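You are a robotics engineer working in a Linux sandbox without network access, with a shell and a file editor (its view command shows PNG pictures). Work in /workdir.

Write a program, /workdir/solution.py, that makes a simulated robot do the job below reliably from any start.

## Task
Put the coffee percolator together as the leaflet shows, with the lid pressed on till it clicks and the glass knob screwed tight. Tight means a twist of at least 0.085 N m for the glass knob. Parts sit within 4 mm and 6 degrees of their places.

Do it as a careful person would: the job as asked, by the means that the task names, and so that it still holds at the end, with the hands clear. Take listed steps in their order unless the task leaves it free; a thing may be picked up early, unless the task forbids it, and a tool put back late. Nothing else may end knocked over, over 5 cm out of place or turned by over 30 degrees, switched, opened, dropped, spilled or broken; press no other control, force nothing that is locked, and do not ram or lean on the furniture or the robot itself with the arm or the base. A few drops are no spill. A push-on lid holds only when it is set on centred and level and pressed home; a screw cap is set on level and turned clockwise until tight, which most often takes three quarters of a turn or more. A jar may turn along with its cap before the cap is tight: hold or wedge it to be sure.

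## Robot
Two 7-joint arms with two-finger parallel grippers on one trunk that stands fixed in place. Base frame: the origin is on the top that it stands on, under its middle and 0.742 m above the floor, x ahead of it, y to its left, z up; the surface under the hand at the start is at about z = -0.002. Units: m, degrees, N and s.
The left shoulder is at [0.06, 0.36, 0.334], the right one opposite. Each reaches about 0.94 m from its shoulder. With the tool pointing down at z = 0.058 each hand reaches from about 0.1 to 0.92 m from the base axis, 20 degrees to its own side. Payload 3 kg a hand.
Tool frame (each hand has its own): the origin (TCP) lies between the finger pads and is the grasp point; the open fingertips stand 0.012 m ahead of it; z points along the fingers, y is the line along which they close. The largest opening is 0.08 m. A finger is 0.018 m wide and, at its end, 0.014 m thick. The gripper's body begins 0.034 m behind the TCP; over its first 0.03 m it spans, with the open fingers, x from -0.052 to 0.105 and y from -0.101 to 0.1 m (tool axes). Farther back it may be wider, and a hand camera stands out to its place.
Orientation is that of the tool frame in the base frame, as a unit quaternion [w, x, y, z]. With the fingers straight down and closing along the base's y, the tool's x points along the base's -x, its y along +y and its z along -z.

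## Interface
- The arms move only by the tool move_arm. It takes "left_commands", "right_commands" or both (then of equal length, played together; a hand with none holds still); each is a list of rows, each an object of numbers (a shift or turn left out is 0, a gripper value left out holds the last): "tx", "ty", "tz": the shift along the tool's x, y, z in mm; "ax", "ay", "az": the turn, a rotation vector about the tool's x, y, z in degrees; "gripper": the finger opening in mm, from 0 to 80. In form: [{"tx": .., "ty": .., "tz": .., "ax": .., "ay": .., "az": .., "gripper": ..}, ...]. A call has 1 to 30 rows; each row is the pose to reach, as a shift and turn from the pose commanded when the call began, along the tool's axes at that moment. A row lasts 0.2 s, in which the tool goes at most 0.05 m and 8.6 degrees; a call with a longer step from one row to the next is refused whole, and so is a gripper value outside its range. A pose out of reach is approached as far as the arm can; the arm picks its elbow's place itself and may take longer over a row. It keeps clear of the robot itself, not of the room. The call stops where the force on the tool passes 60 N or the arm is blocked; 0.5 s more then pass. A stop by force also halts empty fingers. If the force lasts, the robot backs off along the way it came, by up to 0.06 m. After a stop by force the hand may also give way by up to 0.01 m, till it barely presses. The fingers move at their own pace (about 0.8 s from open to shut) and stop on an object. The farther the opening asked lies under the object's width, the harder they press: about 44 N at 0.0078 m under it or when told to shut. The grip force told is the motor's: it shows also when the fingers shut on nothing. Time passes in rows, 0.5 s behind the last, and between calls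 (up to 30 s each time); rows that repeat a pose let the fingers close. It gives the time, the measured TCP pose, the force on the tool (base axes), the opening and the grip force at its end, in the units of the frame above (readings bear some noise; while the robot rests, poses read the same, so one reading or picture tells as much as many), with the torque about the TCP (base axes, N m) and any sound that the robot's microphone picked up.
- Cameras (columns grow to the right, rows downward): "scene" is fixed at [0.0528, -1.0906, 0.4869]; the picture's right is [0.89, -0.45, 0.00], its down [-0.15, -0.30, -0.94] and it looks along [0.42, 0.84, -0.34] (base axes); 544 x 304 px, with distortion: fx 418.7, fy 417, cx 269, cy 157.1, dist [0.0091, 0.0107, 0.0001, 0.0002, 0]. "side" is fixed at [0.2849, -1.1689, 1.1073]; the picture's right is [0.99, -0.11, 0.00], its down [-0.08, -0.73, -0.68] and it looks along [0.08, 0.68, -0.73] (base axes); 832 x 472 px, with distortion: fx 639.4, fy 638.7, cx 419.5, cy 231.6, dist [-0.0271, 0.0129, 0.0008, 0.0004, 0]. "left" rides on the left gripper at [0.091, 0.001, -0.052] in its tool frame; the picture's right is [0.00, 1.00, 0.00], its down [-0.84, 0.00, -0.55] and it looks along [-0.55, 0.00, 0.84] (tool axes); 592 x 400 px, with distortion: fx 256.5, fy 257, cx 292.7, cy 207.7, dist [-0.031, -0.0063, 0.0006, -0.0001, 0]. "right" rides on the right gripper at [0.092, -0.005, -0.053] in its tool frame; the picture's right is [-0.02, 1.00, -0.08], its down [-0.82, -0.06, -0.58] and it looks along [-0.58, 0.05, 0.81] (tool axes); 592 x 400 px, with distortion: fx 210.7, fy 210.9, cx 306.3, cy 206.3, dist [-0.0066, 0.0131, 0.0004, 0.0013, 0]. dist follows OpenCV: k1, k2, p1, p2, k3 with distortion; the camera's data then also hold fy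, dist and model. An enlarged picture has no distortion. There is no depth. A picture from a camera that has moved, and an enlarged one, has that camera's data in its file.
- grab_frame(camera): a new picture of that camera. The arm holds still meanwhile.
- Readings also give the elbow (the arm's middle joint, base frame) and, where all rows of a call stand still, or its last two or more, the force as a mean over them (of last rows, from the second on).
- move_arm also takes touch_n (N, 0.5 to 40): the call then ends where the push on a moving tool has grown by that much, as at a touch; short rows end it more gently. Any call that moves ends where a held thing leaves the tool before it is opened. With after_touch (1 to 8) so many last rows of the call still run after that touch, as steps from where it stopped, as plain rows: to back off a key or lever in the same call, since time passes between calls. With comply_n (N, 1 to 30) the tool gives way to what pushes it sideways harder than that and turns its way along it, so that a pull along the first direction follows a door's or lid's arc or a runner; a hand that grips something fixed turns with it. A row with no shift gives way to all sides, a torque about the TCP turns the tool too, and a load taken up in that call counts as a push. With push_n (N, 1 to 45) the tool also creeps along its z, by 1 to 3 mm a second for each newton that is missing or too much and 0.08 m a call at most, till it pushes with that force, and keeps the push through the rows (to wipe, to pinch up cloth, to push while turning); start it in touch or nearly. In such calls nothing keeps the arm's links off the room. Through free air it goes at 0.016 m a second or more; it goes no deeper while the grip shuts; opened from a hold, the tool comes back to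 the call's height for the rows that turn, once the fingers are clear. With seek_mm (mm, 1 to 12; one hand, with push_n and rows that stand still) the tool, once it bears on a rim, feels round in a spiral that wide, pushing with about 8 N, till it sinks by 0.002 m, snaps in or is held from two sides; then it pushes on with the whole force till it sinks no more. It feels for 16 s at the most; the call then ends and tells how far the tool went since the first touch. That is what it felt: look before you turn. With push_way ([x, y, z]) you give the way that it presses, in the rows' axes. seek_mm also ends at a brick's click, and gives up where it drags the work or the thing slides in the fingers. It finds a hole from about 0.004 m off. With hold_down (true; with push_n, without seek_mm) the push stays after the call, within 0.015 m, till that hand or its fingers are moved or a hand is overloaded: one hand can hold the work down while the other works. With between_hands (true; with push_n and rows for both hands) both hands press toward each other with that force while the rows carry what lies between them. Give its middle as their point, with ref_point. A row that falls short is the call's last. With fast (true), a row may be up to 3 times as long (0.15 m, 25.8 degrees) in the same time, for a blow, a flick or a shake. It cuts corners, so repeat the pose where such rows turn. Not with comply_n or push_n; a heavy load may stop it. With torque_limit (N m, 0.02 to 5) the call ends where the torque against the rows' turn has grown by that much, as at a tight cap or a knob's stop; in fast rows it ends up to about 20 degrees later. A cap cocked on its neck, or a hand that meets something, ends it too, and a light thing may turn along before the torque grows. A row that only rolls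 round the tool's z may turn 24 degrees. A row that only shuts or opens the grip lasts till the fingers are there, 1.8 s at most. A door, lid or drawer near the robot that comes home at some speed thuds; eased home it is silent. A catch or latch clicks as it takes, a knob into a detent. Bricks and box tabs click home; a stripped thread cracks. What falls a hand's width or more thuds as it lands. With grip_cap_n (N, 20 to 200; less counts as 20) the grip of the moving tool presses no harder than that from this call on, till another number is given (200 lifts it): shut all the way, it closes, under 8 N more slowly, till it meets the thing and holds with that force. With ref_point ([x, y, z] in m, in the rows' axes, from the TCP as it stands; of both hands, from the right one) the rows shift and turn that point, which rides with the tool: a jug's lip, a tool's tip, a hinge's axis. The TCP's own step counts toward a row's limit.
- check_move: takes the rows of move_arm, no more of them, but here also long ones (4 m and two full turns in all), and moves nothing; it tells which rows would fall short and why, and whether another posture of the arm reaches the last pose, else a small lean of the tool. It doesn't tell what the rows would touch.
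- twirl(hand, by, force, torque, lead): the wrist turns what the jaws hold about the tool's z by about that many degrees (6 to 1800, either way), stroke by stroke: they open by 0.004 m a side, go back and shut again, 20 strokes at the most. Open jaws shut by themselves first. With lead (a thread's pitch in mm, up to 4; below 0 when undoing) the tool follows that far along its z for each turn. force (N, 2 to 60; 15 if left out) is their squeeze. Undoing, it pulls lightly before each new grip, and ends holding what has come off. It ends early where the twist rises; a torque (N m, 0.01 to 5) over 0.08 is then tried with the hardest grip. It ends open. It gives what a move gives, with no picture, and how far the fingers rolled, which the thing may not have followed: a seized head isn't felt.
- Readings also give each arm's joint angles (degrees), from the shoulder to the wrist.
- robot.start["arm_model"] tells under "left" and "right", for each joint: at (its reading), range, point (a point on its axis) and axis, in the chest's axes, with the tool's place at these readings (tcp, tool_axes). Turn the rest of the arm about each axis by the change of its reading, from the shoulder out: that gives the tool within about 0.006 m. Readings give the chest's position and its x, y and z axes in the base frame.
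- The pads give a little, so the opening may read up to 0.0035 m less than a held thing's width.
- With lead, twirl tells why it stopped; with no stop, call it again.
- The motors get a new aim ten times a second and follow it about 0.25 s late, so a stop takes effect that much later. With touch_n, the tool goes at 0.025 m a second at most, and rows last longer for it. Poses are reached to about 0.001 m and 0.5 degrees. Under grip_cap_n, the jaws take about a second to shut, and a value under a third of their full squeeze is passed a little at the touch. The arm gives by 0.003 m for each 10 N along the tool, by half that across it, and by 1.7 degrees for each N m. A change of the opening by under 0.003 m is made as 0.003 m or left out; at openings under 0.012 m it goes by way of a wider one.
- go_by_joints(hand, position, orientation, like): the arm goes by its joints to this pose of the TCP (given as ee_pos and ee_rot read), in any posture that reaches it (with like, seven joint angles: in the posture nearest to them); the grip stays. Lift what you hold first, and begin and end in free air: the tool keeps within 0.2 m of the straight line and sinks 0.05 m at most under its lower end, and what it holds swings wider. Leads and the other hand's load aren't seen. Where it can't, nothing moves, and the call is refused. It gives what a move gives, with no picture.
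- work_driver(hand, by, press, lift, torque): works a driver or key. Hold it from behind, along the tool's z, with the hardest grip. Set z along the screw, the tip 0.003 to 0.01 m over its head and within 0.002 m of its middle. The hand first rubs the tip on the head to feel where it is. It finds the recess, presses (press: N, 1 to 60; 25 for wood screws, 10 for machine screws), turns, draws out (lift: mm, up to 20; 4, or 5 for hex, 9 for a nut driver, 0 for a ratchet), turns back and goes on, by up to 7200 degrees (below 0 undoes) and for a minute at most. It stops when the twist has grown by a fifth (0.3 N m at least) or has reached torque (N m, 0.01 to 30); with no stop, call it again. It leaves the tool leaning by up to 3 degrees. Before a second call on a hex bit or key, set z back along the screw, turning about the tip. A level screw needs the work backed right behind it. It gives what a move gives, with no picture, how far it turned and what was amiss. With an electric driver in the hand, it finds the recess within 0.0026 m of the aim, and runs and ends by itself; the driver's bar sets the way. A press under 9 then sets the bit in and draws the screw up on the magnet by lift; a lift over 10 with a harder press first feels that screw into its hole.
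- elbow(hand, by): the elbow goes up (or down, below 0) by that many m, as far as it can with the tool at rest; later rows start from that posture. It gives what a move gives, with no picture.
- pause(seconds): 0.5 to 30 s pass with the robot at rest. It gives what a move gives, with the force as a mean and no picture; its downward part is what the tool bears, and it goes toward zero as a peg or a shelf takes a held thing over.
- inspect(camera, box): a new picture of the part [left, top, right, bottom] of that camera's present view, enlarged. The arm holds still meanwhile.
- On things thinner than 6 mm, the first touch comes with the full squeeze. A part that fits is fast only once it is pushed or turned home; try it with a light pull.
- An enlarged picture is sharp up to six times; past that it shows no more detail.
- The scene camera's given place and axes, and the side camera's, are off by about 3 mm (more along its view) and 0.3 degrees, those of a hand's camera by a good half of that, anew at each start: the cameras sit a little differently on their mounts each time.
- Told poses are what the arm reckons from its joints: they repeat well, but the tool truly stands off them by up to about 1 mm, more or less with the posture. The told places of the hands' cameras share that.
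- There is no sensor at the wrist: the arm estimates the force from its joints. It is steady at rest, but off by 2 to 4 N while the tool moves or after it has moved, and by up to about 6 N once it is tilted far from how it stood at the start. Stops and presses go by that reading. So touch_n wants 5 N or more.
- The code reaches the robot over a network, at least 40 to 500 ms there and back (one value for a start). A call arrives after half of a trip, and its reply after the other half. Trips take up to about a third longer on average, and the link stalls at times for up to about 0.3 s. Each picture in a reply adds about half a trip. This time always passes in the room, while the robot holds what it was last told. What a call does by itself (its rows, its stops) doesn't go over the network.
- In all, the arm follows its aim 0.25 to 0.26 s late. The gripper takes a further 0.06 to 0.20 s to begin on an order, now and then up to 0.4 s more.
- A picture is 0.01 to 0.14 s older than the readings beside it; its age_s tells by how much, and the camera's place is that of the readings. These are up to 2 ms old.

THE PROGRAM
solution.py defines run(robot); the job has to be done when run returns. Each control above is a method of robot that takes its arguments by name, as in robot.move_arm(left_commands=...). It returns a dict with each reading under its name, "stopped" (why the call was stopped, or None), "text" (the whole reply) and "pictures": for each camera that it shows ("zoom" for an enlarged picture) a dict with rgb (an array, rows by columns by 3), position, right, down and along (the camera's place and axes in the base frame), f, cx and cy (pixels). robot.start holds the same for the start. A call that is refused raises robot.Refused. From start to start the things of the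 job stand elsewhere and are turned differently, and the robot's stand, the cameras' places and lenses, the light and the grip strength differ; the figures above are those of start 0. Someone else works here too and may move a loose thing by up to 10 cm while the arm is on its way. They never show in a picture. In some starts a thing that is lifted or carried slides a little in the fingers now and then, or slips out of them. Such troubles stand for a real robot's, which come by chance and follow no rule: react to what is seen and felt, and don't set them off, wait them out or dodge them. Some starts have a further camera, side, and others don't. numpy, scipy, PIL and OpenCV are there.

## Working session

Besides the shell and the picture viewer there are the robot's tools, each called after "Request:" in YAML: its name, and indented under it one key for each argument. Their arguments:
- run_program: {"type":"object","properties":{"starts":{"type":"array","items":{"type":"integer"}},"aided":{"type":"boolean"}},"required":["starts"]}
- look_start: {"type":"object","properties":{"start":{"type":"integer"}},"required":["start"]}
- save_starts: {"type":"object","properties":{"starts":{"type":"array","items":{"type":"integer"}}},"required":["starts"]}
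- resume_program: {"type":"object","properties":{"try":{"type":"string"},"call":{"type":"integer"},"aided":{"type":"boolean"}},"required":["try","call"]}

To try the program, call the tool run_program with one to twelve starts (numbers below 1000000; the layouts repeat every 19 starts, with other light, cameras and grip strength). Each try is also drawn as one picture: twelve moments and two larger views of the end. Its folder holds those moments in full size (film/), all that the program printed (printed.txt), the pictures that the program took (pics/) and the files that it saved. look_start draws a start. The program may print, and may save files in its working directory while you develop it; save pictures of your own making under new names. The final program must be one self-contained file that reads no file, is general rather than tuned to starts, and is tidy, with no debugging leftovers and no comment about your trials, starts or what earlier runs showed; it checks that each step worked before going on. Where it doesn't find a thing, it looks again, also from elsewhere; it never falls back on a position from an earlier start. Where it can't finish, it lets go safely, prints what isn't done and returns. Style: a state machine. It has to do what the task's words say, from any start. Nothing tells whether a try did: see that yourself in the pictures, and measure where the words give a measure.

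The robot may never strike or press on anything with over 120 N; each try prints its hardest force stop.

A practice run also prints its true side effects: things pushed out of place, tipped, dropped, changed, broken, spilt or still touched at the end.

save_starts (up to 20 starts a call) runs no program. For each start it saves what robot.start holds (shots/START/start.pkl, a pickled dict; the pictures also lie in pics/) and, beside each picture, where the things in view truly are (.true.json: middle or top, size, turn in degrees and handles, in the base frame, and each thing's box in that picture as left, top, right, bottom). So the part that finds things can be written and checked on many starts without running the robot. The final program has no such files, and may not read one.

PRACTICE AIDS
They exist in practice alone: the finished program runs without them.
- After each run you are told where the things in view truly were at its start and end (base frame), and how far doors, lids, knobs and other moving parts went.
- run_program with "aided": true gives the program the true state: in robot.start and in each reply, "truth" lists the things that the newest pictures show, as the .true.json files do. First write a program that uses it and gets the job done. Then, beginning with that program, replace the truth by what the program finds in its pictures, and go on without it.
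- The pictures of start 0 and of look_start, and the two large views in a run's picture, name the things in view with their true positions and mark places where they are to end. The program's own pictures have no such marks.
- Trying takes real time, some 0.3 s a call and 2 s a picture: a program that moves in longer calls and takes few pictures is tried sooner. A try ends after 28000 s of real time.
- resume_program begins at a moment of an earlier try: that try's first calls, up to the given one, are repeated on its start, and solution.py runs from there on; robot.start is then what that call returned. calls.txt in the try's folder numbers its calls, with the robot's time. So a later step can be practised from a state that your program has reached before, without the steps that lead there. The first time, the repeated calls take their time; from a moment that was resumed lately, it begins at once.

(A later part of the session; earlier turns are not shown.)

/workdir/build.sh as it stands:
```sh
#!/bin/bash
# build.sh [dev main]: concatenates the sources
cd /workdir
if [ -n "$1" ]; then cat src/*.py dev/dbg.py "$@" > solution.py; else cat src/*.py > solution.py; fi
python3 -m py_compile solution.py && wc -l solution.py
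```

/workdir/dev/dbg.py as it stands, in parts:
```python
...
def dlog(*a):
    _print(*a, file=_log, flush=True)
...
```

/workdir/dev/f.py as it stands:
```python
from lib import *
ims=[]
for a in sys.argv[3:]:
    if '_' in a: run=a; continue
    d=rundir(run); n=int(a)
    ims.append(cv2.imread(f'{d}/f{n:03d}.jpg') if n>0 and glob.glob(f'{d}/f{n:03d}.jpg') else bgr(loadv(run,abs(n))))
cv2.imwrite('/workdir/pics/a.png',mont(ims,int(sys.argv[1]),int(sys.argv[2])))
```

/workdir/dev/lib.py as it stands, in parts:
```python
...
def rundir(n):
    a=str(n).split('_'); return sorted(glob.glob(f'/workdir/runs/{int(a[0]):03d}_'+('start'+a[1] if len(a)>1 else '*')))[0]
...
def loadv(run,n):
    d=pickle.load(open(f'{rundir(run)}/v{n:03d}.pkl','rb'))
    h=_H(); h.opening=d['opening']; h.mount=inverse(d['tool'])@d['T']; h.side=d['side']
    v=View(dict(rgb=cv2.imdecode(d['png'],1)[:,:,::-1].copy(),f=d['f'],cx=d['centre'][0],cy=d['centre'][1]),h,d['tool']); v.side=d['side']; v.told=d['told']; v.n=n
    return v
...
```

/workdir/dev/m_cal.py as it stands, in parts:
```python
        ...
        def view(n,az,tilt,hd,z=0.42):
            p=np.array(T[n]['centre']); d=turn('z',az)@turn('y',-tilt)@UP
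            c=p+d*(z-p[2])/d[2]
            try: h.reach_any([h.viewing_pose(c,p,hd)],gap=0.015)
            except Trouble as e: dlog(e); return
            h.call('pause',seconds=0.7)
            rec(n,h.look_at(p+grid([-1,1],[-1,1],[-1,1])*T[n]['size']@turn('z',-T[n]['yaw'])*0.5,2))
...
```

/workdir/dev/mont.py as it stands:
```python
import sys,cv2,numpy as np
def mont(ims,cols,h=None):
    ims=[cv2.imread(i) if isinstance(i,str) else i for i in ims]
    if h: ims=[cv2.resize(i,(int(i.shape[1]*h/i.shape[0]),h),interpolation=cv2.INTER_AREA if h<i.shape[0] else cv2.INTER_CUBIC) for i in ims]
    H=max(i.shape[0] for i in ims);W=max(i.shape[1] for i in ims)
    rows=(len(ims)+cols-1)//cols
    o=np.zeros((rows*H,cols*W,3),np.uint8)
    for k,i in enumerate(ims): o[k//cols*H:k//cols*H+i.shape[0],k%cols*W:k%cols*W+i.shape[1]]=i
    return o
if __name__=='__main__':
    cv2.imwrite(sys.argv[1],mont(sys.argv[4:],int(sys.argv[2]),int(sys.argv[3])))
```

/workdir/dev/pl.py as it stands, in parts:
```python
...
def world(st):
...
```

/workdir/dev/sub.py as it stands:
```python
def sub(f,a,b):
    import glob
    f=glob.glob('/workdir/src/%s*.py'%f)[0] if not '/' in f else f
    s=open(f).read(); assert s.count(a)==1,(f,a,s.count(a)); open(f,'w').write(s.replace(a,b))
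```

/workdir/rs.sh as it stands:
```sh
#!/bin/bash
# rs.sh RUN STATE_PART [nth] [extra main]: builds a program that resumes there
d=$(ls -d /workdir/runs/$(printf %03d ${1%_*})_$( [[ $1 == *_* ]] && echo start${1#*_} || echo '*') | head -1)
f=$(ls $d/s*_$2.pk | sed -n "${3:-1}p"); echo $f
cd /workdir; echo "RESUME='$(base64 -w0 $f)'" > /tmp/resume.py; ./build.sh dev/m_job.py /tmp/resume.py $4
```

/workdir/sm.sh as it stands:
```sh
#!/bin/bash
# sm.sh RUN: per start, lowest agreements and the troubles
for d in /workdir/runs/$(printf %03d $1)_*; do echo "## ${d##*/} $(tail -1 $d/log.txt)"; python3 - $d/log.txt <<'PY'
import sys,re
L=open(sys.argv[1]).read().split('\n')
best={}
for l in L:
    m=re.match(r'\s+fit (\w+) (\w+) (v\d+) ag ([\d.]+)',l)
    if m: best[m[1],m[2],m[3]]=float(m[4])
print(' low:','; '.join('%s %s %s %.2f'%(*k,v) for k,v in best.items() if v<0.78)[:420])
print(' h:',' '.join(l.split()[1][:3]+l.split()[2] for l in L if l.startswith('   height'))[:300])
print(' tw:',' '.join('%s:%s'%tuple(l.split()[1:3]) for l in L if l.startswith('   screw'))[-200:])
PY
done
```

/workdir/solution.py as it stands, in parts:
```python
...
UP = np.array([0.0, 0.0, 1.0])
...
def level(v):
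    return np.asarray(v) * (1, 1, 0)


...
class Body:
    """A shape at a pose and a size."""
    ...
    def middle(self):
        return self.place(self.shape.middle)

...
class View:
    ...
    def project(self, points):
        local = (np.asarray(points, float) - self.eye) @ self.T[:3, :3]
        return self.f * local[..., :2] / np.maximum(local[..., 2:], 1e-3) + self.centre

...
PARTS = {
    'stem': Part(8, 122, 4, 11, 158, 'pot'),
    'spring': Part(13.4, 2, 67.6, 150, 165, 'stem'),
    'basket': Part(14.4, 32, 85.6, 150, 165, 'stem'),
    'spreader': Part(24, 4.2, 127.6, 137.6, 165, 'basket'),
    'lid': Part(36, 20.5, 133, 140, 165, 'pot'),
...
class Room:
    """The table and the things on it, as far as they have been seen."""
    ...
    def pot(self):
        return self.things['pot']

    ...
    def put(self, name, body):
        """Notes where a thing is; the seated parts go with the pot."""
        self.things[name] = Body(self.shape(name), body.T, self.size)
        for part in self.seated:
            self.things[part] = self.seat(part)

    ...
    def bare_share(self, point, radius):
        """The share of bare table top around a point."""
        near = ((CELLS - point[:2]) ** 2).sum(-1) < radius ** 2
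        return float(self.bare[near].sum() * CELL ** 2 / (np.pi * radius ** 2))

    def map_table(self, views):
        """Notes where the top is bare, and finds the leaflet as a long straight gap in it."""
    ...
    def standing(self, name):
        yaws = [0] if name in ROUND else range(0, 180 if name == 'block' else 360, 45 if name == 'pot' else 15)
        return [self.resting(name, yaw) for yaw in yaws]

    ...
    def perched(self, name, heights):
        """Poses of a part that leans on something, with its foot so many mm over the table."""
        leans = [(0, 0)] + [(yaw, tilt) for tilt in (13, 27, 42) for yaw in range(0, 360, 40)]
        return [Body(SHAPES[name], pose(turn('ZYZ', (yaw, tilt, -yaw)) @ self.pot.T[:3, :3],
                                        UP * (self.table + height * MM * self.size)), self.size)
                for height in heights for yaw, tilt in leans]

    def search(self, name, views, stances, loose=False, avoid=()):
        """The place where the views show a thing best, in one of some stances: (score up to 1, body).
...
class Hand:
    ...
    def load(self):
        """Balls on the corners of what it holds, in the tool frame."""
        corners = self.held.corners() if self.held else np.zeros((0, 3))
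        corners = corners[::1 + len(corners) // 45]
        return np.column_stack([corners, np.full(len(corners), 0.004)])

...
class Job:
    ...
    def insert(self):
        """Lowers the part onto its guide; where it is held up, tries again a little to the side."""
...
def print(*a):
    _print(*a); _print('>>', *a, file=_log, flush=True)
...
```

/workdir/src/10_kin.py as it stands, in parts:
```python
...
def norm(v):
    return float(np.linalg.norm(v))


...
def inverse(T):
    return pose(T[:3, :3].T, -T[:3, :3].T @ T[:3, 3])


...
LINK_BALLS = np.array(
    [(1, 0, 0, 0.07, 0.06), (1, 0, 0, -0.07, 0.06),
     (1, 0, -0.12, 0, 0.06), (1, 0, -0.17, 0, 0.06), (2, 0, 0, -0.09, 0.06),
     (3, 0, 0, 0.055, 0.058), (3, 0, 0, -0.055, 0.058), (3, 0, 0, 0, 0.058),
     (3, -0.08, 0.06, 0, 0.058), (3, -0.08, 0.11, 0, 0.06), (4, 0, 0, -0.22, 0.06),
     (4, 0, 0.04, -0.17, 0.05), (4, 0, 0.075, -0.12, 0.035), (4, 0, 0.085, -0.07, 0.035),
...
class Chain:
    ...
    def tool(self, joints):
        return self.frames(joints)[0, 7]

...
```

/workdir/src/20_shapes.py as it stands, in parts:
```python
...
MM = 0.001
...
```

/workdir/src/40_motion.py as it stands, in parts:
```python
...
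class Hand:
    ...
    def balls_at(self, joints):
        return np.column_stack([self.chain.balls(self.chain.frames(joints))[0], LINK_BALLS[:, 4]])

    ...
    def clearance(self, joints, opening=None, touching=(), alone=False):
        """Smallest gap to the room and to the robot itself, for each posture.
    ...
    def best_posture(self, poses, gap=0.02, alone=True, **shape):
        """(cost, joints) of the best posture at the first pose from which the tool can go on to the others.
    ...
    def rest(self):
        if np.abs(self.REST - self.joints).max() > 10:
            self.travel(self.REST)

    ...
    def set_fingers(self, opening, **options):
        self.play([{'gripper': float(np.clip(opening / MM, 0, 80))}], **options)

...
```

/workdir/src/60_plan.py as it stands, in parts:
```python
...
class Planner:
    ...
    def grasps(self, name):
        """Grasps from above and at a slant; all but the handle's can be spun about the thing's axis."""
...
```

Request:
run_program:
  starts: [6,10,12,16]
  aided: true

```text
start 6: the program crashed; ended at 27 s after 32 calls; force stops 0; side effects: none; picture: runs/027_start6/film.png
truly, at the start (base frame, m): percolator pot middle [0.325, -0.142, 0.062], turned -158.0 degrees; pump stem middle [0.428, 0.178, 0.065], turned -50.0 degrees; brass spring middle [0.119, -0.196, 0.003], turned -22.0 degrees; coffee basket middle [0.309, 0.04, 0.019], turned 62.0 degrees; spreader plate middle [0.439, 0.323, 0.001], turned -30.0 degrees; pot handle middle [0.132, -0.449, 0.043], turned 79.0 degrees; pot lid middle [0.382, -0.33, 0.01], turned 112.0 degrees; glass knob middle [0.354, -0.058, 0.01], turned 137.0 degrees; leaflet middle [0.597, -0.33, 0.135], turned -91.0 degrees; handle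 block middle [0.25, -0.489, 0.01], turned -125.0 degrees
truly, at the end (base frame, m): percolator pot middle [0.325, -0.142, 0.062], turned -158.0 degrees; pump stem middle [0.428, 0.178, 0.065], turned -50.0 degrees; brass spring middle [0.119, -0.196, 0.003], turned -22.0 degrees; coffee basket middle [0.309, 0.04, 0.019], turned 62.0 degrees; spreader plate middle [0.439, 0.323, 0.001], turned -30.0 degrees; pot handle middle [0.132, -0.449, 0.043], turned 77.0 degrees; pot lid middle [0.382, -0.33, 0.01], turned 112.0 degrees; glass knob middle [0.354, -0.058, 0.01], turned 137.0 degrees
Traceback (most recent call last):
  File "solution.py", line 2024, in run
    (experiment(job, robot) if 'experiment' in globals() else job.run())
                                                              ~~~~~~~^^
  File "solution.py", line 1577, in run
    state = state()
  File "solution.py", line 2015, in g
    return f()
  File "solution.py", line 1603, in survey
    score, pot = room.search('pot', views, room.standing('pot'))
                 ~~~~~~~~~~~^^^^^^^^^^^^^^^^^^^^^^^^^^^^^^^^^^^^
  File "solution.py", line 1954, in _search2
    t = _time.process_time(); sc, b = _search(self, name, views, stances, *a, **k)
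                                      ~~~~~~~^^^^^^^^^^^^^^^^^^^^^^^^^^^^^^^^^^^^^
  File "solution.py", line 823, in search
    for pixel in pixels[:5] + [view.project(level(self.pot.T[:3, 3]) + middle[2] * UP)] * loose:
                                                  ^^^^^^^^
  File "solution.py", line 718, in pot
    return self.things['pot']
           ~~~~~~~~~~~^^^^^^^
KeyError: 'pot'

start 10: the program crashed; ended at 28 s after 32 calls; force stops 0; side effects: none; picture: runs/027_start10/film.png
truly, at the start (base frame, m): percolator pot middle [0.288, -0.098, 0.068], turned 71.0 degrees; pump stem middle [0.508, -0.047, 0.071], turned 29.0 degrees; brass spring middle [0.259, 0.149, 0.008], turned 168.0 degrees; coffee basket middle [0.135, 0.018, 0.025], turned -12.0 degrees; spreader plate middle [0.569, 0.201, 0.006], turned -102.0 degrees; pot handle middle [0.281, -0.217, 0.049], turned 6.0 degrees; pot lid middle [0.288, -0.332, 0.015], turned -2.0 degrees; glass knob middle [0.389, -0.469, 0.016], turned 34.0 degrees; leaflet middle [0.574, -0.389, 0.129], turned -77.0 degrees
truly, at the end (base frame, m): percolator pot middle [0.288, -0.098, 0.068], turned 71.0 degrees; pump stem middle [0.508, -0.047, 0.071], turned 29.0 degrees; brass spring middle [0.259, 0.149, 0.008], turned 168.0 degrees; coffee basket middle [0.135, 0.018, 0.025], turned -12.0 degrees; spreader plate middle [0.569, 0.201, 0.006], turned -102.0 degrees; pot handle middle [0.281, -0.217, 0.049], turned 6.0 degrees; pot lid middle [0.288, -0.332, 0.015], turned -2.0 degrees; glass knob middle [0.389, -0.469, 0.016], turned 34.0 degrees
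Traceback (most recent call last):
  File "solution.py", line 2024, in run
    (experiment(job, robot) if 'experiment' in globals() else job.run())
                                                              ~~~~~~~^^
  File "solution.py", line 1577, in run
    state = state()
  File "solution.py", line 2015, in g
    return f()
  File "solution.py", line 1603, in survey
    score, pot = room.search('pot', views, room.standing('pot'))
                 ~~~~~~~~~~~^^^^^^^^^^^^^^^^^^^^^^^^^^^^^^^^^^^^
  File "solution.py", line 1954, in _search2
    t = _time.process_time(); sc, b = _search(self, name, views, stances, *a, **k)
                                      ~~~~~~~^^^^^^^^^^^^^^^^^^^^^^^^^^^^^^^^^^^^^
  File "solution.py", line 823, in search
    for pixel in pixels[:5] + [view.project(level(self.pot.T[:3, 3]) + middle[2] * UP)] * loose:
                                                  ^^^^^^^^
  File "solution.py", line 718, in pot
    return self.things['pot']
           ~~~~~~~~~~~^^^^^^^
KeyError: 'pot'

start 12: the program crashed; ended at 24 s after 32 calls; force stops 0; side effects: none; picture: runs/027_start12/film.png
truly, at the start (base frame, m): percolator pot middle [0.272, 0.099, 0.063], turned -165.0 degrees; pump stem middle [0.351, 0.252, 0.066], turned 123.0 degrees; brass spring middle [0.447, -0.006, 0.005], turned -78.0 degrees; coffee basket middle [0.472, 0.099, 0.021], turned -116.0 degrees; spreader plate middle [0.297, 0.419, 0.004], turned 124.0 degrees; pot handle middle [0.101, -0.03, 0.045], turned -71.0 degrees; pot lid middle [0.465, -0.076, 0.012], turned -101.0 degrees; glass knob middle [0.197, -0.073, 0.013], turned 29.0 degrees; leaflet middle [0.655, -0.174, 0.122], turned -87.0 degrees
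truly, at the end (base frame, m): percolator pot middle [0.272, 0.099, 0.063], turned -165.0 degrees; pump stem middle [0.351, 0.252, 0.066], turned 123.0 degrees; brass spring middle [0.447, -0.006, 0.005], turned -78.0 degrees; coffee basket middle [0.472, 0.099, 0.021], turned -116.0 degrees; spreader plate middle [0.297, 0.419, 0.004], turned 124.0 degrees; pot handle middle [0.101, -0.03, 0.045], turned -71.0 degrees; pot lid middle [0.465, -0.076, 0.012], turned -101.0 degrees; glass knob middle [0.197, -0.073, 0.013], turned 29.0 degrees
Traceback (most recent call last):
  File "solution.py", line 2024, in run
    (experiment(job, robot) if 'experiment' in globals() else job.run())
                                                              ~~~~~~~^^
  File "solution.py", line 1577, in run
    state = state()
  File "solution.py", line 2015, in g
    return f()
  File "solution.py", line 1603, in survey
    score, pot = room.search('pot', views, room.standing('pot'))
                 ~~~~~~~~~~~^^^^^^^^^^^^^^^^^^^^^^^^^^^^^^^^^^^^
  File "solution.py", line 1954, in _search2
    t = _time.process_time(); sc, b = _search(self, name, views, stances, *a, **k)
                                      ~~~~~~~^^^^^^^^^^^^^^^^^^^^^^^^^^^^^^^^^^^^^
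  File "solution.py", line 823, in search
    for pixel in pixels[:5] + [view.project(level(self.pot.T[:3, 3]) + middle[2] * UP)] * loose:
                                                  ^^^^^^^^
  File "solution.py", line 718, in pot
    return self.things['pot']
           ~~~~~~~~~~~^^^^^^^
KeyError: 'pot'

start 16: the program crashed; ended at 30 s after 32 calls; force stops 0; side effects: none; picture: runs/027_start16/film.png
truly, at the start (base frame, m): percolator pot middle [0.44, -0.087, 0.063], turned 96.0 degrees; pump stem middle [0.343, 0.284, 0.066], turned 178.0 degrees; brass spring middle [0.419, 0.019, 0.004], turned 6.0 degrees; coffee basket middle [0.239, 0.24, 0.021], turned -116.0 degrees; spreader plate middle [0.572, 0.24, 0.003], turned 63.0 degrees; pot handle middle [0.323, -0.16, 0.044], turned 49.0 degrees; pot lid middle [0.416, -0.289, 0.012], turned 87.0 degrees; glass knob middle [0.377, 0.069, 0.012], turned 58.0 degrees; leaflet middle [0.631, -0.274, 0.127], turned -91.0 degrees; handle block middle [0.4, -0.469, 0.012], turned -100.0 degrees
truly, at the end (base frame, m): percolator pot middle [0.44, -0.087, 0.063], turned 96.0 degrees; pump stem middle [0.343, 0.284, 0.066], turned 178.0 degrees; brass spring middle [0.419, 0.019, 0.004], turned 6.0 degrees; coffee basket middle [0.239, 0.24, 0.021], turned -116.0 degrees; spreader plate middle [0.572, 0.24, 0.003], turned 63.0 degrees; pot handle middle [0.323, -0.16, 0.044], turned 49.0 degrees; pot lid middle [0.416, -0.289, 0.012], turned 87.0 degrees; glass knob middle [0.377, 0.069, 0.012], turned 58.0 degrees
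Traceback (most recent call last):
  File "solution.py", line 2024, in run
    (experiment(job, robot) if 'experiment' in globals() else job.run())
                                                              ~~~~~~~^^
  File "solution.py", line 1577, in run
    state = state()
  File "solution.py", line 2015, in g
    return f()
  File "solution.py", line 1603, in survey
    score, pot = room.search('pot', views, room.standing('pot'))
                 ~~~~~~~~~~~^^^^^^^^^^^^^^^^^^^^^^^^^^^^^^^^^^^^
  File "solution.py", line 1954, in _search2
    t = _time.process_time(); sc, b = _search(self, name, views, stances, *a, **k)
                                      ~~~~~~~^^^^^^^^^^^^^^^^^^^^^^^^^^^^^^^^^^^^^
  File "solution.py", line 823, in search
    for pixel in pixels[:5] + [view.project(level(self.pot.T[:3, 3]) + middle[2] * UP)] * loose:
                                                  ^^^^^^^^
  File "solution.py", line 718, in pot
    return self.things['pot']
           ~~~~~~~~~~~^^^^^^^
KeyError: 'pot'
```

```bash
cd /workdir && python3 - <<'EOF'
import sys; sys.path.insert(0,'dev')
from sub import sub
sub('35',"""self.bare_share(place, 0.1) > 0.25]
            for pixel in pixels[:5] + [view.project(level(self.pot.T[:3, 3]) + middle[2] * UP)] * loose:""","""self.bare_share(place, 0.1) > 0.25][:5]
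            if loose:
                pixels.append(view.project(level(self.pot.T[:3, 3]) + middle[2] * UP))
            for pixel in pixels:""")
EOF
cd dev; python3 - <<'EOF'
from lib import *
r=Room(); V=[loadv('26_5',n) for n in range(67,83)]
r.map_table(V); sc,p=r.search('pot',V,r.standing('pot')); print(sc)
d=pickle.load(open(rundir('26_5')+'/v085.pkl','rb')); r.table=d['table']; r.size=d['things']['pot'][1]; r.seated=list(PARTS)[:5]; r.put('pot',Body(None,d['things']['pot'][0]))
sc,b=r.search('knob',[loadv('26_5',85),loadv('26_5',86)],r.perched('knob',[158,172]),True); print(sc,b.middle())
EOF
cd ..; python3 -m pyflakes solution.py 2>&1 | head -3; ./build.sh dev/m_job.py
```

```text
0.39841329462438146
0.48267269429073945 [ 0.3845 -0.0619  0.1576]
python3.13: No module named pyflakes
2028 solution.py
```

Request:
run_program:
  starts: [6,10,12,16]
  aided: true

```text
start 6: the program ran to its end; ended at 1030 s after 637 calls; force stops 0; side effects: none; picture: runs/028_start6/film.png
truly, at the start (base frame, m): percolator pot middle [0.325, -0.142, 0.062], turned -158.0 degrees; pump stem middle [0.428, 0.178, 0.065], turned -50.0 degrees; brass spring middle [0.119, -0.196, 0.003], turned -22.0 degrees; coffee basket middle [0.309, 0.04, 0.019], turned 62.0 degrees; spreader plate middle [0.439, 0.323, 0.001], turned -30.0 degrees; pot handle middle [0.132, -0.449, 0.043], turned 79.0 degrees; pot lid middle [0.382, -0.33, 0.01], turned 112.0 degrees; glass knob middle [0.354, -0.058, 0.01], turned 137.0 degrees; leaflet middle [0.597, -0.33, 0.135], turned -91.0 degrees; handle block middle [0.25, -0.489, 0.01], turned -125.0 degrees
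truly, at the end (base frame, m): percolator pot middle [0.328, -0.17, 0.062], turned -176.0 degrees; pump stem middle [0.313, -0.172, 0.068], turned -92.0 degrees; brass spring middle [0.313, -0.173, 0.068], turned -15.0 degrees; coffee basket middle [0.313, -0.172, 0.102], turned 9.0 degrees; spreader plate middle [0.314, -0.173, 0.125], turned -100.0 degrees; pot handle middle [0.132, -0.449, 0.043], turned 77.0 degrees; pot lid middle [0.312, -0.171, 0.139], turned 98.0 degrees; glass knob middle [0.312, -0.171, 0.163], turned 167.0 degrees
stem: it slipped out of the fingers
spreader: it slipped out of the fingers
handle: the right hand did not arrive: out of reach
handle: the right hand did not arrive: out of reach
handle: the right hand did not arrive: out of reach
handle: the right hand did not arrive: out of reach
handle: the right hand did not arrive: out of reach
handle: the right hand did not arrive: out of reach
handle: the right hand did not arrive: out of reach
handle: the right hand did not arrive: out of reach
handle: the right hand did not arrive: out of reach
handle: the right hand did not arrive: out of reach
handle: the right hand did not arrive: out of reach
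handle: the right hand did not arrive: out of reach
handle: the right hand did not arrive: out of reach
Not done: handle not put on.

start 10: the program ran to its end; ended at 594 s after 383 calls; force stops 0; side effects: none; picture: runs/028_start10/film.png
truly, at the start (base frame, m): percolator pot middle [0.288, -0.098, 0.068], turned 71.0 degrees; pump stem middle [0.508, -0.047, 0.071], turned 29.0 degrees; brass spring middle [0.259, 0.149, 0.008], turned 168.0 degrees; coffee basket middle [0.135, 0.018, 0.025], turned -12.0 degrees; spreader plate middle [0.569, 0.201, 0.006], turned -102.0 degrees; pot handle middle [0.281, -0.217, 0.049], turned 6.0 degrees; pot lid middle [0.288, -0.332, 0.015], turned -2.0 degrees; glass knob middle [0.389, -0.469, 0.016], turned 34.0 degrees; leaflet middle [0.574, -0.389, 0.129], turned -77.0 degrees
truly, at the end (base frame, m): percolator pot middle [0.311, -0.056, 0.068], turned 16.0 degrees; pump stem middle [0.326, -0.05, 0.075], turned -52.0 degrees; brass spring middle [0.326, -0.051, 0.075], turned 108.0 degrees; coffee basket middle [0.326, -0.05, 0.11], turned -95.0 degrees; spreader plate middle [0.325, -0.05, 0.133], turned 160.0 degrees; pot handle middle [0.402, -0.03, 0.076], turned 16.0 degrees; pot lid middle [0.326, -0.051, 0.147], turned -69.0 degrees; glass knob middle [0.326, -0.051, 0.172], turned -36.0 degrees
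basket: it slipped out of the fingers
The percolator is put together.

start 12: the program ran to its end; ended at 443 s after 301 calls; force stops 0; side effects: none; picture: runs/028_start12/film.png
truly, at the start (base frame, m): percolator pot middle [0.272, 0.099, 0.063], turned -165.0 degrees; pump stem middle [0.351, 0.252, 0.066], turned 123.0 degrees; brass spring middle [0.447, -0.006, 0.005], turned -78.0 degrees; coffee basket middle [0.472, 0.099, 0.021], turned -116.0 degrees; spreader plate middle [0.297, 0.419, 0.004], turned 124.0 degrees; pot handle middle [0.101, -0.03, 0.045], turned -71.0 degrees; pot lid middle [0.465, -0.076, 0.012], turned -101.0 degrees; glass knob middle [0.197, -0.073, 0.013], turned 29.0 degrees; leaflet middle [0.655, -0.174, 0.122], turned -87.0 degrees
truly, at the end (base frame, m): percolator pot middle [0.281, 0.09, 0.063], turned -177.0 degrees; pump stem middle [0.267, 0.089, 0.069], turned 107.0 degrees; brass spring middle [0.266, 0.088, 0.069], turned -83.0 degrees; coffee basket middle [0.266, 0.09, 0.102], turned -130.0 degrees; spreader plate middle [0.266, 0.09, 0.125], turned 110.0 degrees; pot handle middle [0.19, 0.085, 0.07], turned -177.0 degrees; pot lid middle [0.265, 0.089, 0.138], turned -103.0 degrees
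The percolator is put together.

start 16: the program ran to its end; ended at 612 s after 378 calls; force stops 0; side effects: none; picture: runs/028_start16/film.png
truly, at the start (base frame, m): percolator pot middle [0.44, -0.087, 0.063], turned 96.0 degrees; pump stem middle [0.343, 0.284, 0.066], turned 178.0 degrees; brass spring middle [0.419, 0.019, 0.004], turned 6.0 degrees; coffee basket middle [0.239, 0.24, 0.021], turned -116.0 degrees; spreader plate middle [0.572, 0.24, 0.003], turned 63.0 degrees; pot handle middle [0.323, -0.16, 0.044], turned 49.0 degrees; pot lid middle [0.416, -0.289, 0.012], turned 87.0 degrees; glass knob middle [0.377, 0.069, 0.012], turned 58.0 degrees; leaflet middle [0.631, -0.274, 0.127], turned -91.0 degrees; handle block middle [0.4, -0.469, 0.012], turned -100.0 degrees
truly, at the end (base frame, m): percolator pot middle [0.46, -0.137, 0.063], turned 75.0 degrees; pump stem middle [0.465, -0.12, 0.07], turned 138.0 degrees; brass spring middle [0.465, -0.12, 0.07], turned -35.0 degrees; coffee basket middle [0.465, -0.12, 0.103], turned -170.0 degrees; spreader plate middle [0.465, -0.12, 0.126], turned -1.0 degrees; pot handle middle [0.484, -0.047, 0.071], turned 75.0 degrees; pot lid middle [0.464, -0.121, 0.139], turned 82.0 degrees; glass knob middle [0.464, -0.121, 0.164], turned 3.0 degrees
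basket: the right hand did not arrive: stopped in row 2 (right hand): the force on the tool changed by as much as was asked; the commanded pose now lies on the row's line, as far along as the tool got
The percolator is put together.
```

```bash
cd /workdir; ./sm.sh 28; grep -h -E "^==" runs/028_start10/log.txt | awk '{printf "%s:%s ", $2, substr($3,1,3)}'; echo; grep -h -E "^==" runs/028_start16/log.txt | awk '{printf "%s:%s ", $2, substr($3,1,3)}'; echo; grep -A14 "== approach handle" runs/028_start6/log.txt | head -18 | cut -c1-330
```

```text
## 028_start10 seated 7 cpu 43
 low: see_held knob v63 0.77
 h: ste4.4 spr110.5 bas85.7 spr128.1 lid134.4 kno164.8 han27.5
 tw: 133:0.01 143:-0.01 210:-0.09 221:0.02 354:0.09 362:-0.03 495:0.06 576:0.08 583:0.17 591:-0.11 620:-0.14 649:-0.04 677:-0.02 706:0.04 734:0.03 764:0.15 772:0.2 780:0.02 802:0.34
## 028_start12 seated 7 cpu 44
 low: 
 h: ste4.4 spr110.7 bas86.8 spr127.9 lid134.5 kno164.7 han28.2
 tw: 22:0.01 48:0.03 173:0.01 299:0.04 426:-0.03 553:-0.03 585:0.05 595:0.09 602:0.1 609:0.28
## 028_start16 seated 7 cpu 67
 low: 
 h: ste3.4 spr110.6 bas85.0 spr127.1 lid135.2 kno164.5 han27.7
 tw: 132:-0.02 264:-0.05 396:-0.03 527:0.12 534:-0.1 574:0.04 602:0.08 609:0.03 636:0.02 663:0.07 690:0.14 697:-0.01 720:0.13 727:0.09 733:0.22
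## 028_start6 seated 6 cpu 248
 low: take knob v78 0.76; take knob v79 0.60; take knob v89 0.74; take handle v93 0.75; take handle v122 0.76; take handle v163 0.74
 h: ste5.2 spr119.2 bas86.6 spr128.8 lid135.2 kno164.4 kno163.9
 tw: 62:-0.01 96:0.01 228:-0.03 277:-0.01 321:0.04 352:-0.02 485:0.0 572:-0.02 599:-0.03 628:0.27 635:0.33
begin:ste survey:ste approach:ste take:ste carry:ste insert:ste verify:ste accept:ste approach:spr take:spr carry:spr insert:spr verify:spr accept:spr approach:bas take:bas recover:bas examine:bas approach:bas take:bas carry:bas insert:bas verify:bas accept:bas approach:spr take:spr carry:spr insert:spr verify:spr accept:spr approach:lid take:lid carry:lid insert:lid press:lid verify:lid accept:lid approach:kno take:kno carry:kno insert:kno screw:kno verify:kno accept:kno approach:han take:han carry:han insert:han verify:han accept:han finish:Non 
begin:ste survey:ste approach:ste take:ste carry:ste insert:ste verify:ste accept:ste approach:spr shift_pot:spr examine:spr approach:spr take:spr carry:spr insert:spr verify:spr accept:spr approach:bas take:bas recover:bas examine:bas approach:bas take:bas carry:bas insert:bas verify:bas accept:bas approach:spr take:spr carry:spr insert:spr verify:spr accept:spr approach:lid take:lid carry:lid insert:lid press:lid verify:lid accept:lid approach:kno take:kno carry:kno insert:kno screw:kno verify:kno accept:kno approach:han take:han carry:han insert:han verify:han accept:han finish:Non 
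== approach handle call 401
402 go_b l t 605.7 [0.536, 0.2659, 0.4405] F [-2.1, 0.3, -2.2] Mz 0.26 op 0.0402 0.0 q [5, -3, -1, 105, 15, 94, -22]  dq9.4  
403 go_b l t 608.4 [0.3265, 0.5456, 0.6117] F [-0.7, -0.8, -0.8] Mz 0.09 op 0.0402 0.1 q [-33, -34, -1, 109, 0, 105, -34]  dq2.0  
404 move r t 609.6 [0.3257, -0.5453, 0.6122] F [-0.3, -4.3, -0.1] Mz -0.1 op 0.0321 0.1 q [-32, -34, -1, 109, 0, 105, -34]   
405 go_b r t 612.3 [0.1183, -0.5113, 0.1004] F [-1.7, -3.0, -1.3] Mz -0.09 op 0.0321 0.0 q [-93, 19, 5, 151, 13, 83, 4]  dq3.3  
406 paus r t 613.5 [0.1186, -0.5117, 0.1005] F [-1.6, -3.1, -1.3] Mz -0.07 op 0.0321 0.1 q [-93, 19, 5, 151, 13, 83, 4]  {'seconds': 0.6} 
== take handle call 406
   fit take handle v93 ag 0.75 at [ 134.8 -434.5   -5.9] d [ 0.3 -0.2 -0.3] tilt 0.0 yaw 77.3 s 0.962
408 move r t 615.6 [0.1227, -0.4888, 0.094] F [-1.2, -3.6, -1.8] Mz 0.1 op 0.0321 0.0 q [-92, 19, 6, 155, 14, 80, 3]   
409 move r t 617.6 [0.128, -0.4636, 0.0872] F [-1.3, -3.1, -1.5] Mz 0.03 op 0.0321 0.1 q [-92, 19, 6, 159, 16, 76, 2]  {'touch_n': 9} ["right hand out of reach, approached as far as the arm can: row 7 (row 7: the arm would meet the robot's body; short by 0.006 m and 0.0 degrees)"]
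410 move r t 618.5 [0.1279, -0.4637, 0.0872] F [-1.3, -3.1, -1.5] Mz 0.03 op 0.0321 0.0 q [-92, 19, 6, 159, 16, 76, 2]  {'touch_n': 9} 
>> handle: the right hand did not arrive: out of reach
== recover handle call 410
411 move r t 619.3 [0.1281, -0.4637, 0.0884] F [-2.1, -3.3, -1.9] Mz -0.05 op 0.0321 0.1 q [-92, 18, 6, 159, 16, 76, 2]   
412 move r t 620.2 [0.1281, -0.4637, 0.0884] F [-2.1, -3.3, -1.8] Mz -0.04 op 0.0321 0.1 q [-92, 18, 6, 159, 16, 76, 2]   ["right hand out of reach, approached as far as the arm can: row 1 (row 1: the arm would meet the robot's body; short by 0.007 m and 0.0 degrees)"]
--
== approach handle call 430
431 move r t 658.5 [0.2654, -0.3593, 0.2752] F [-0.8, -2.4, 0.7] Mz -0.07 op 0.0319 0.1 q [10, -17, 0, 150, -9, 103, -11]   
```

```bash
cd /workdir && grep -E "out of reach|REFUSED" runs/02[3-8]*/log.txt | grep -v '>>' | sed 's/runs.//; s/.log.txt//; s/F \[[^]]*\] Mz [^ ]* //; s/approached as far as the arm can://; s/right hand out of reach,//' | cut -c1-220 | awk '!s[$6 $7]++' | head -12; cd dev; cat pl.py; python3 f.py 2 300 28_6 93 -94 78 79
```

```text
026_start5:598 move l t 907.0 [0.2996, -0.112, 0.1426] op 0.0297 0.1 q [73, 21, 2, 123, -56, 61, -40]   ['left hand out of reach,  row 4 (row 4: the arm would meet the other arm; short by 0.018 m and 0.0 degrees)']
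028_start10:174 go_by_joints left REFUSED it found no way there; nothing moved
028_start6:409 move r t 617.6 [0.128, -0.4636, 0.0872] op 0.0321 0.1 q [-92, 19, 6, 159, 16, 76, 2]  {'touch_n': 9} ["  row 7 (row 7: the arm would meet the robot's body; short by 0.006 m and 0.0 degrees)"]
028_start6:412 move r t 620.2 [0.1281, -0.4637, 0.0884] op 0.0321 0.1 q [-92, 18, 6, 159, 16, 76, 2]   ["  row 1 (row 1: the arm would meet the robot's body; short by 0.007 m and 0.0 degrees)"]
028_start6:437 move r t 667.8 [0.1281, -0.4641, 0.0866] op 0.0319 0.0 q [4, 69, -64, 152, 53, 118, -43]  {'touch_n': 9} ["  row 7 (row 7: the arm would meet the robot's body; short by 0.006 m and 0.0 degrees)"]
028_start6:494 move r t 776.4 [0.1281, -0.4643, 0.0868] op 0.0316 0.1 q [-30, 29, -44, 156, 34, 87, -16]  {'touch_n': 9} ["  row 7 (row 7: the arm would meet the robot's body; short by 0.007 m and 0.0 degrees)"]
028_start6:497 move r t 778.9 [0.1282, -0.4641, 0.0888] op 0.0316 0.0 q [-30, 28, -44, 157, 34, 87, -16]   ["  row 1 (row 1: the arm would meet the robot's body; short by 0.007 m and 0.0 degrees)"]
028_start6:521 move r t 823.3 [0.1283, -0.4645, 0.0866] op 0.0321 0.0 q [-9, 46, -58, 154, 44, 99, -29]  {'touch_n': 9} ["  row 7 (row 7: the arm would meet the robot's body; short by 0.007 m and 0.0 degrees)"]
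028_start6:524 move r t 826.0 [0.128, -0.4645, 0.0879] op 0.0321 0.1 q [-9, 46, -58, 154, 44, 99, -29]   ["  row 1 (row 1: the arm would meet the robot's body; short by 0.007 m and 0.0 degrees)"]
028_start6:548 move r t 869.3 [0.1505, -0.4537, 0.0778] op 0.0659 0.0 q [-32, 22, 5, 155, -15, 78, 1]  {'touch_n': 9} ["  row 4 (row 4: the arm would meet the robot's body; short by 0.004 m and 0.0 degrees)"]
028_start6:551 move r t 871.9 [0.1507, -0.4539, 0.0824] op 0.0659 0.1 q [-32, 21, 5, 155, -15, 78, 1]   ["  row 1 (row 1: the arm would meet the robot's body; short by 0.018 m and 0.0 degrees)"]
028_start6:605 move r t 975.4 [0.1503, -0.4546, 0.0782] op 0.0659 0.0 q [3, 24, -24, 155, -4, 76, -10]  {'touch_n': 9} ["  row 4 (row 4: the arm would meet the robot's body; short by 0.004 m and 0.0 degrees)"]
from lib import *
class Rob:
    Refused=Exception
    def __init__(s,n): s.start=pickle.load(open(f'/workdir/shots/{n}/start.pkl','rb'))
def world(st):
    T=truth(st); room=Room(); room.unseen_height=0
    p=T['pot']; room.size=s=p['size'][2]/0.14; room.table=p['centre'][2]-p['size'][2]/2
    for n,t in T.items():
        R=turn('z',t['yaw']); c=np.array(t['centre'])
        if n=='leaflet':
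            room.things[n]=Body(SHAPES[n],pose(turn('ZY',(t['yaw']+90,29)),(*(c-0.096*R[:,1])[:2],room.table)))
        elif n in SHAPES: room.things[n]=room.resting(n,t['yaw']).moved(level(c+R[:,0]*{'pot':0.0155,'handle':0.0157}.get(n,0)*s))
    r=Rob(st); L,R=Hand(r,'left',room),Hand(r,'right',room); L.other=R; R.other=L
    return room,Planner(room,[L,R])
def tag(k): return '%s%s%.1f p%.0f'%(k.name[:3]+' ',k.hand.side[0],k.cost,np.degrees(np.arcsin(-k.grasp.T[2,0])))+(' x%.0f'%(k.grasp.T[0,3]*1000) if k.name=='handle' else '') if k else 'NONE'
def plan(P,n):
    k=P.direct(n)
    if k: return tag(k)
    k=P.by_the_table(n)
    if k: return 'TABLE '+tag(k)
    k=P.making_room(n)
    return n+' ROOM '+tag(k)+(' %.3f'%norm(k.shift) if k else '')
if __name__=='__main__':
  for st in map(int,sys.argv[1:]):
    room,P=world(st); out=[]; t0=time.process_time()
    for n in PARTS:
        if n in room.things: out.append(plan(P,n))
        room.seated.append(n); room.put('pot',room.pot)
    print(st,'|'.join(out),'t%.0f'%(time.process_time()-t0),flush=True)
```

View /workdir/pics/a.png

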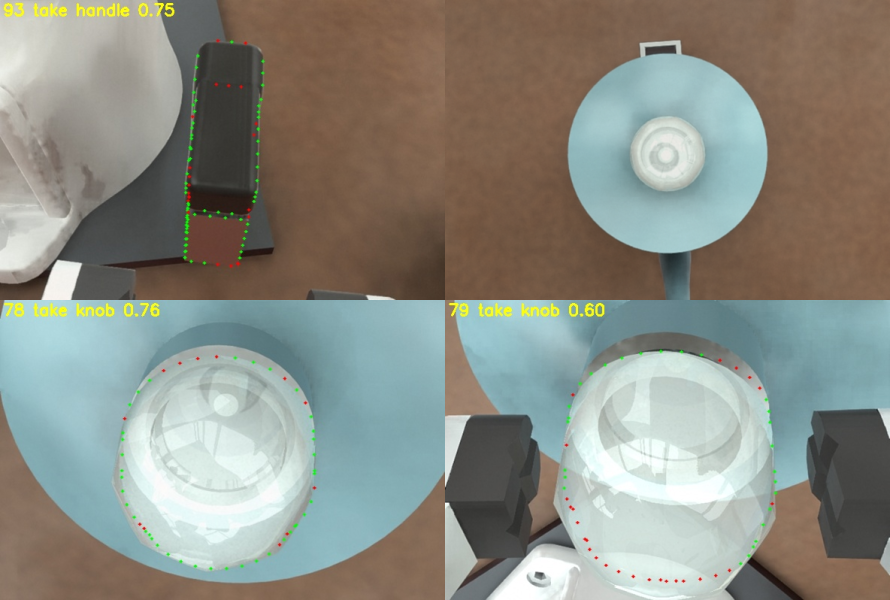

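```bash
cd /workdir && cat > dev/x_chk.py <<'EOF'
def experiment(job, robot):
    L, hand = job.hands; room = job.room
    L.rest(); hand.set_fingers(0.032)
    body = room.things['handle']; out = []
    def chk(T):
        step = inverse(hand.aim) @ T
        whole = np.r_[step[:3, 3] / MM, Rotation.from_matrix(step[:3, :3]).as_rotvec(degrees=True)]
        try: return robot.r.check_move(right_commands=[dict(zip(('tx', 'ty', 'tz', 'ax', 'ay', 'az'), whole.tolist()))])
        except robot.Refused as e: return {'text': 'REF %s' % e}
    for g in job.planner.grasps('handle'):
        T = body.T @ g.T
        cost, q = hand.best_posture([T], -0.01, opening=g.width + 0.015, touching=('handle',))
        if cost == np.inf: continue
        t = _time.time(); r = chk(T)
        cl = hand.clearance(q, opening=g.width + 0.015, touching=('handle',))[0]
        out.append((T, q, r['text']))
        dlog('G', (g.T[:3, 3] * 1000).round(), g.T[:3, 2].round(2), g.T[:3, 0].round(2), 'cl %.0f' % (cl * 1000), '%.1fs' % (_time.time() - t), list(r) if len(out) == 1 else '', r['text'].replace('\n', ' | '))
    _pk.dump(out, open('chk.pkl', 'wb'))
EOF
./rs.sh 28_6 approach_handle 1 dev/x_chk.py
```

```text
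/workdir/runs/028_start6/s401_approach_handle.pk
2047 solution.py
```

Request:
resume_program:
  try: "028_start6"
  call: 401
  aided: true

```text
start 6: the program ran to its end; ended at 610 s after 26 calls; force stops 0; side effects: none; picture: runs/029_start6/film.png
truly, at the start (base frame, m): percolator pot middle [0.325, -0.142, 0.062], turned -158.0 degrees; pump stem middle [0.428, 0.178, 0.065], turned -50.0 degrees; brass spring middle [0.119, -0.196, 0.003], turned -22.0 degrees; coffee basket middle [0.309, 0.04, 0.019], turned 62.0 degrees; spreader plate middle [0.439, 0.323, 0.001], turned -30.0 degrees; pot handle middle [0.132, -0.449, 0.043], turned 79.0 degrees; pot lid middle [0.382, -0.33, 0.01], turned 112.0 degrees; glass knob middle [0.354, -0.058, 0.01], turned 137.0 degrees; leaflet middle [0.597, -0.33, 0.135], turned -91.0 degrees; handle block middle [0.25, -0.489, 0.01], turned -125.0 degrees
truly, at the end (base frame, m): percolator pot middle [0.328, -0.17, 0.062], turned -176.0 degrees; pump stem middle [0.313, -0.172, 0.068], turned -92.0 degrees; brass spring middle [0.313, -0.173, 0.068], turned -15.0 degrees; coffee basket middle [0.313, -0.172, 0.102], turned 9.0 degrees; spreader plate middle [0.314, -0.173, 0.125], turned -100.0 degrees; pot handle middle [0.132, -0.449, 0.043], turned 77.0 degrees; pot lid middle [0.312, -0.171, 0.139], turned 98.0 degrees; glass knob middle [0.312, -0.171, 0.163], turned 167.0 degrees
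```

```bash
cd /workdir && grep -c '^G' runs/029*/log.txt; grep '^G' runs/029*/log.txt | sed 's/  */ /g' | cut -c1-420 | head -12
```

```text
23
G [-21. 0. 94.] [ 0.26 -0. -0.97] [ 0.97 -0. 0.26] cl 4 0.2s ['stopped', 'text', 'right hand would fall short', 'truth', 'pictures'] right hand would fall short: row 1 (row 1: joint 2, 4 at its end (1 is at the shoulder); short by 0.182 m and 33.0 degrees; no clear posture reaches the last pose from here)
G [-21. 0. 94.] [ 0.26 0. -0.97] [-0.97 0. -0.26] cl 10 0.2s right hand would fall short: row 1 (row 1: the arm would meet the robot's body; short by 0.22 m and 30.0 degrees; no clear posture reaches the last pose from here)
G [-21. 0. 94.] [ 0.37 -0. -0.93] [ 0.93 -0. 0.37] cl 7 0.3s right hand would fall short: row 1 (row 1: joint 2, 4 at its end (1 is at the shoulder); short by 0.164 m and 30.0 degrees; no clear posture reaches the last pose from here)
G [-21. 0. 94.] [ 0.37 0. -0.93] [-0.93 0. -0.37] cl 17 0.2s right hand would fall short: row 1 (row 1: the arm would meet the robot's body; short by 0.197 m and 28.0 degrees; no clear posture reaches the last pose from here)
G [-15. 0. 82.] [ 0. 0.26 -0.97] [-0. -0.97 -0.26] cl 15 0.3s right hand would fall short: row 1 (row 1: joint 2, 4 at its end (1 is at the shoulder); short by 0.165 m and 48.0 degrees; no clear posture reaches the last pose from here)
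G [ 0. 0. 90.] [ 0.37 -0. -0.93] [ 0.93 -0. 0.37] cl -5 0.2s right hand would fall short: row 1 (row 1: the arm would meet the robot's body; short by 0.195 m and 36.0 degrees; no clear posture reaches the last pose from here)
G [-15. 0. 83.] [ 0. 0.37 -0.93] [0. 0.93 0.37] cl -8 0.2s right hand would fall short: row 1 (row 1: joint 2, 4 at its end (1 is at the shoulder); short by 0.169 m and 7.0 degrees; no clear posture reaches the last pose from here)
G [ 0. 0. 90.] [ 0.37 0. -0.93] [-0.93 0. -0.37] cl -5 0.2s right hand would fall short: row 1 (row 1: the arm would meet the robot's body; short by 0.23 m and 33.0 degrees; no clear posture reaches the last pose from here)
G [-15. 0. 83.] [ 0. 0.37 -0.93] [-0. -0.93 -0.37] cl 15 0.3s right hand would fall short: row 1 (row 1: joint 2, 4 at its end (1 is at the shoulder); short by 0.133 m and 39.0 degrees; no clear posture reaches the last pose from here)
G [-21. 0. 93.] [ 0.87 -0. -0.5 ] [ 0.5 -0. 0.87] cl 14 0.3s right hand would fall short: row 1 (row 1: the arm would meet the robot's body; short by 0.023 m and 5.0 degrees; no clear posture reaches the last pose from here; it does with the tool turned by [3.0, 15.0, 26.0] degrees about the base axes)
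G [-21. 0. 93.] [ 0.87 0. -0.5 ] [-0.5 0. -0.87] cl 14 0.2s right hand would fall short: row 1 (row 1: the arm would meet the robot's body; short by 0.028 m and 5.0 degrees; no clear posture reaches the last pose from here; it does with the tool turned by [3.0, 15.0, 26.0] degrees about the base axes)
G [ 0. 0. 91.] [ 0.5 -0. -0.87] [ 0.87 -0. 0.5 ] cl 1 0.3s right hand would fall short: row 1 (row 1: the arm would meet the robot's body; short by 0.178 m and 33.0 degrees; no clear posture reaches the last pose from here)
```

```bash
cd /workdir && grep '^G' runs/029*/log.txt | sed 's/  */ /g; s/right hand would fall short: row 1 (row 1: //; s/no clear posture reaches the last pose from here/NO/; s/(1 is at the shoulder)//; s/ degrees about the base axes//; s/it does with the tool turned by/lean/' | cut -c1-230 | tail -11; cd dev; python3 - <<'EOF'
from pl import *
room,P=world(6); h=P.hands[1]; h.other.balls=h.other.resting_balls
for q,op in (([-92,19,6,159,16,76,2],.032),([4,69,-64,152,53,118,-43],.032),([-32,22,5,155,-15,78,1],.066),([3,24,-24,155,-4,76,-10],.066)):
    B=h.balls_at(np.array(q,float)); Pd=h.chain.pedestal
    D=np.linalg.norm(B[13:,None,:3]-Pd[None,:,:3],axis=-1)-B[13:,3:]-Pd[:,3]
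    i,j=np.unravel_index(D.argmin(),D.shape); T=h.chain.tool(np.array(q,float))
    print(round(D.min()*1000),LINK_BALLS[13+i],Pd[j],T[:3,3],T[:3,2],T[:3,1])
L=P.hands[0]; B=L.balls_at(np.array([73,21,2,123,-56,61,-40.])); Pd=np.vstack([h.chain.pedestal,h.resting_balls])
D=np.linalg.norm(B[:,None,:3]-Pd[None,:,:3],axis=-1)-B[:,3:]-Pd[:,3]; i,j=np.unravel_index(D.argmin(),D.shape); print(D.min(),LINK_BALLS[i],Pd[j])
EOF
```

```text
G [ 0. 0. 91.] [ 0.5 0. -0.87] [-0.87 0. -0.5 ] cl 1 0.2s the arm would meet the robot's body; short by 0.223 m and 32.0 degrees; NO)
G [-21. 0. 91.] [ 0.97 -0. -0.26] [ 0.26 -0. 0.97] cl 12 0.3s the arm would meet the robot's body; short by 0.021 m and 5.0 degrees; NO; lean [2.0, 8.0, 29.0])
G [-21. 0. 91.] [ 0.97 0. -0.26] [-0.26 0. -0.97] cl -3 0.3s the arm would meet the robot's body; short by 0.025 m and 4.0 degrees; NO; lean [2.0, 8.0, 29.0])
G [-15. 0. 83.] [ 0. 0.71 -0.71] [0. 0.71 0.71] cl 13 0.3s the arm would meet the robot's body; short by 0.032 m and 3.0 degrees; NO)
G [-15. 0. 83.] [ 0. 0.71 -0.71] [-0. -0.71 -0.71] cl 5 0.3s the arm would meet the robot's body; short by 0.028 m and 8.0 degrees; NO)
G [ 0. 0. 89.] [ 0.87 -0. -0.5 ] [ 0.5 -0. 0.87] cl -2 0.3s the arm would meet the robot's body; short by 0.059 m and 12.0 degrees; NO)
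G [-15. 0. 81.] [ 0. 0.87 -0.5 ] [0. 0.5 0.87] cl 17 0.3s the arm would meet the robot's body; short by 0.032 m and 3.0 degrees; NO; lean [15.0, -3.0, -26.0])
G [ 0. 0. 89.] [ 0.87 0. -0.5 ] [-0.5 0. -0.87] cl -2 0.3s the arm would meet the robot's body; short by 0.066 m and 11.0 degrees; NO)
G [ 0. 0. 87.] [ 0.97 -0. -0.26] [ 0.26 -0. 0.97] cl -10 0.3s the arm would meet the robot's body; short by 0.06 m and 13.0 degrees; NO)
G [-15. 0. 79.] [ 0. 0.97 -0.26] [0. 0.26 0.97] cl 18 0.3s the arm would meet the robot's body; short by 0.03 m and 4.0 degrees; NO; lean [8.0, -2.0, -29.0])
G [ 0. 0. 87.] [ 0.97 0. -0.26] [-0.26 0. -0.97] cl -10 0.3s the arm would meet the robot's body; short by 0.064 m and 11.0 degrees; NO)
53 [ 7.     0.    -0.085 -0.053  0.021] [ 0.05  -0.36   0.02   0.085] [ 0.1249 -0.4654  0.0856] [ 0.2169  0.9391 -0.2666] [ 0.9749 -0.2226  0.0092]
53 [ 7.     0.    -0.085 -0.053  0.021] [ 0.05  -0.36   0.02   0.085] [ 0.1292 -0.4634  0.088 ] [ 0.2074  0.9457 -0.2503] [ 0.9769 -0.2139  0.0015]
74 [ 7.     0.088  0.    -0.056  0.024] [ 0.06  -0.36   0.19   0.062] [ 0.1545 -0.4532  0.0774] [-0.9404  0.2113 -0.2664] [0.219  0.9757 0.0008]
77 [ 7.     0.088  0.    -0.056  0.024] [ 0.06  -0.36   0.19   0.062] [ 0.1598 -0.4536  0.0777] [-0.9395  0.2045 -0.2748] [ 0.2131  0.977  -0.0015]
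0.012054576435704484 [5.    0.085 0.04  0.    0.052] [ 0.1002 -0.3027  0.334   0.06  ]
```

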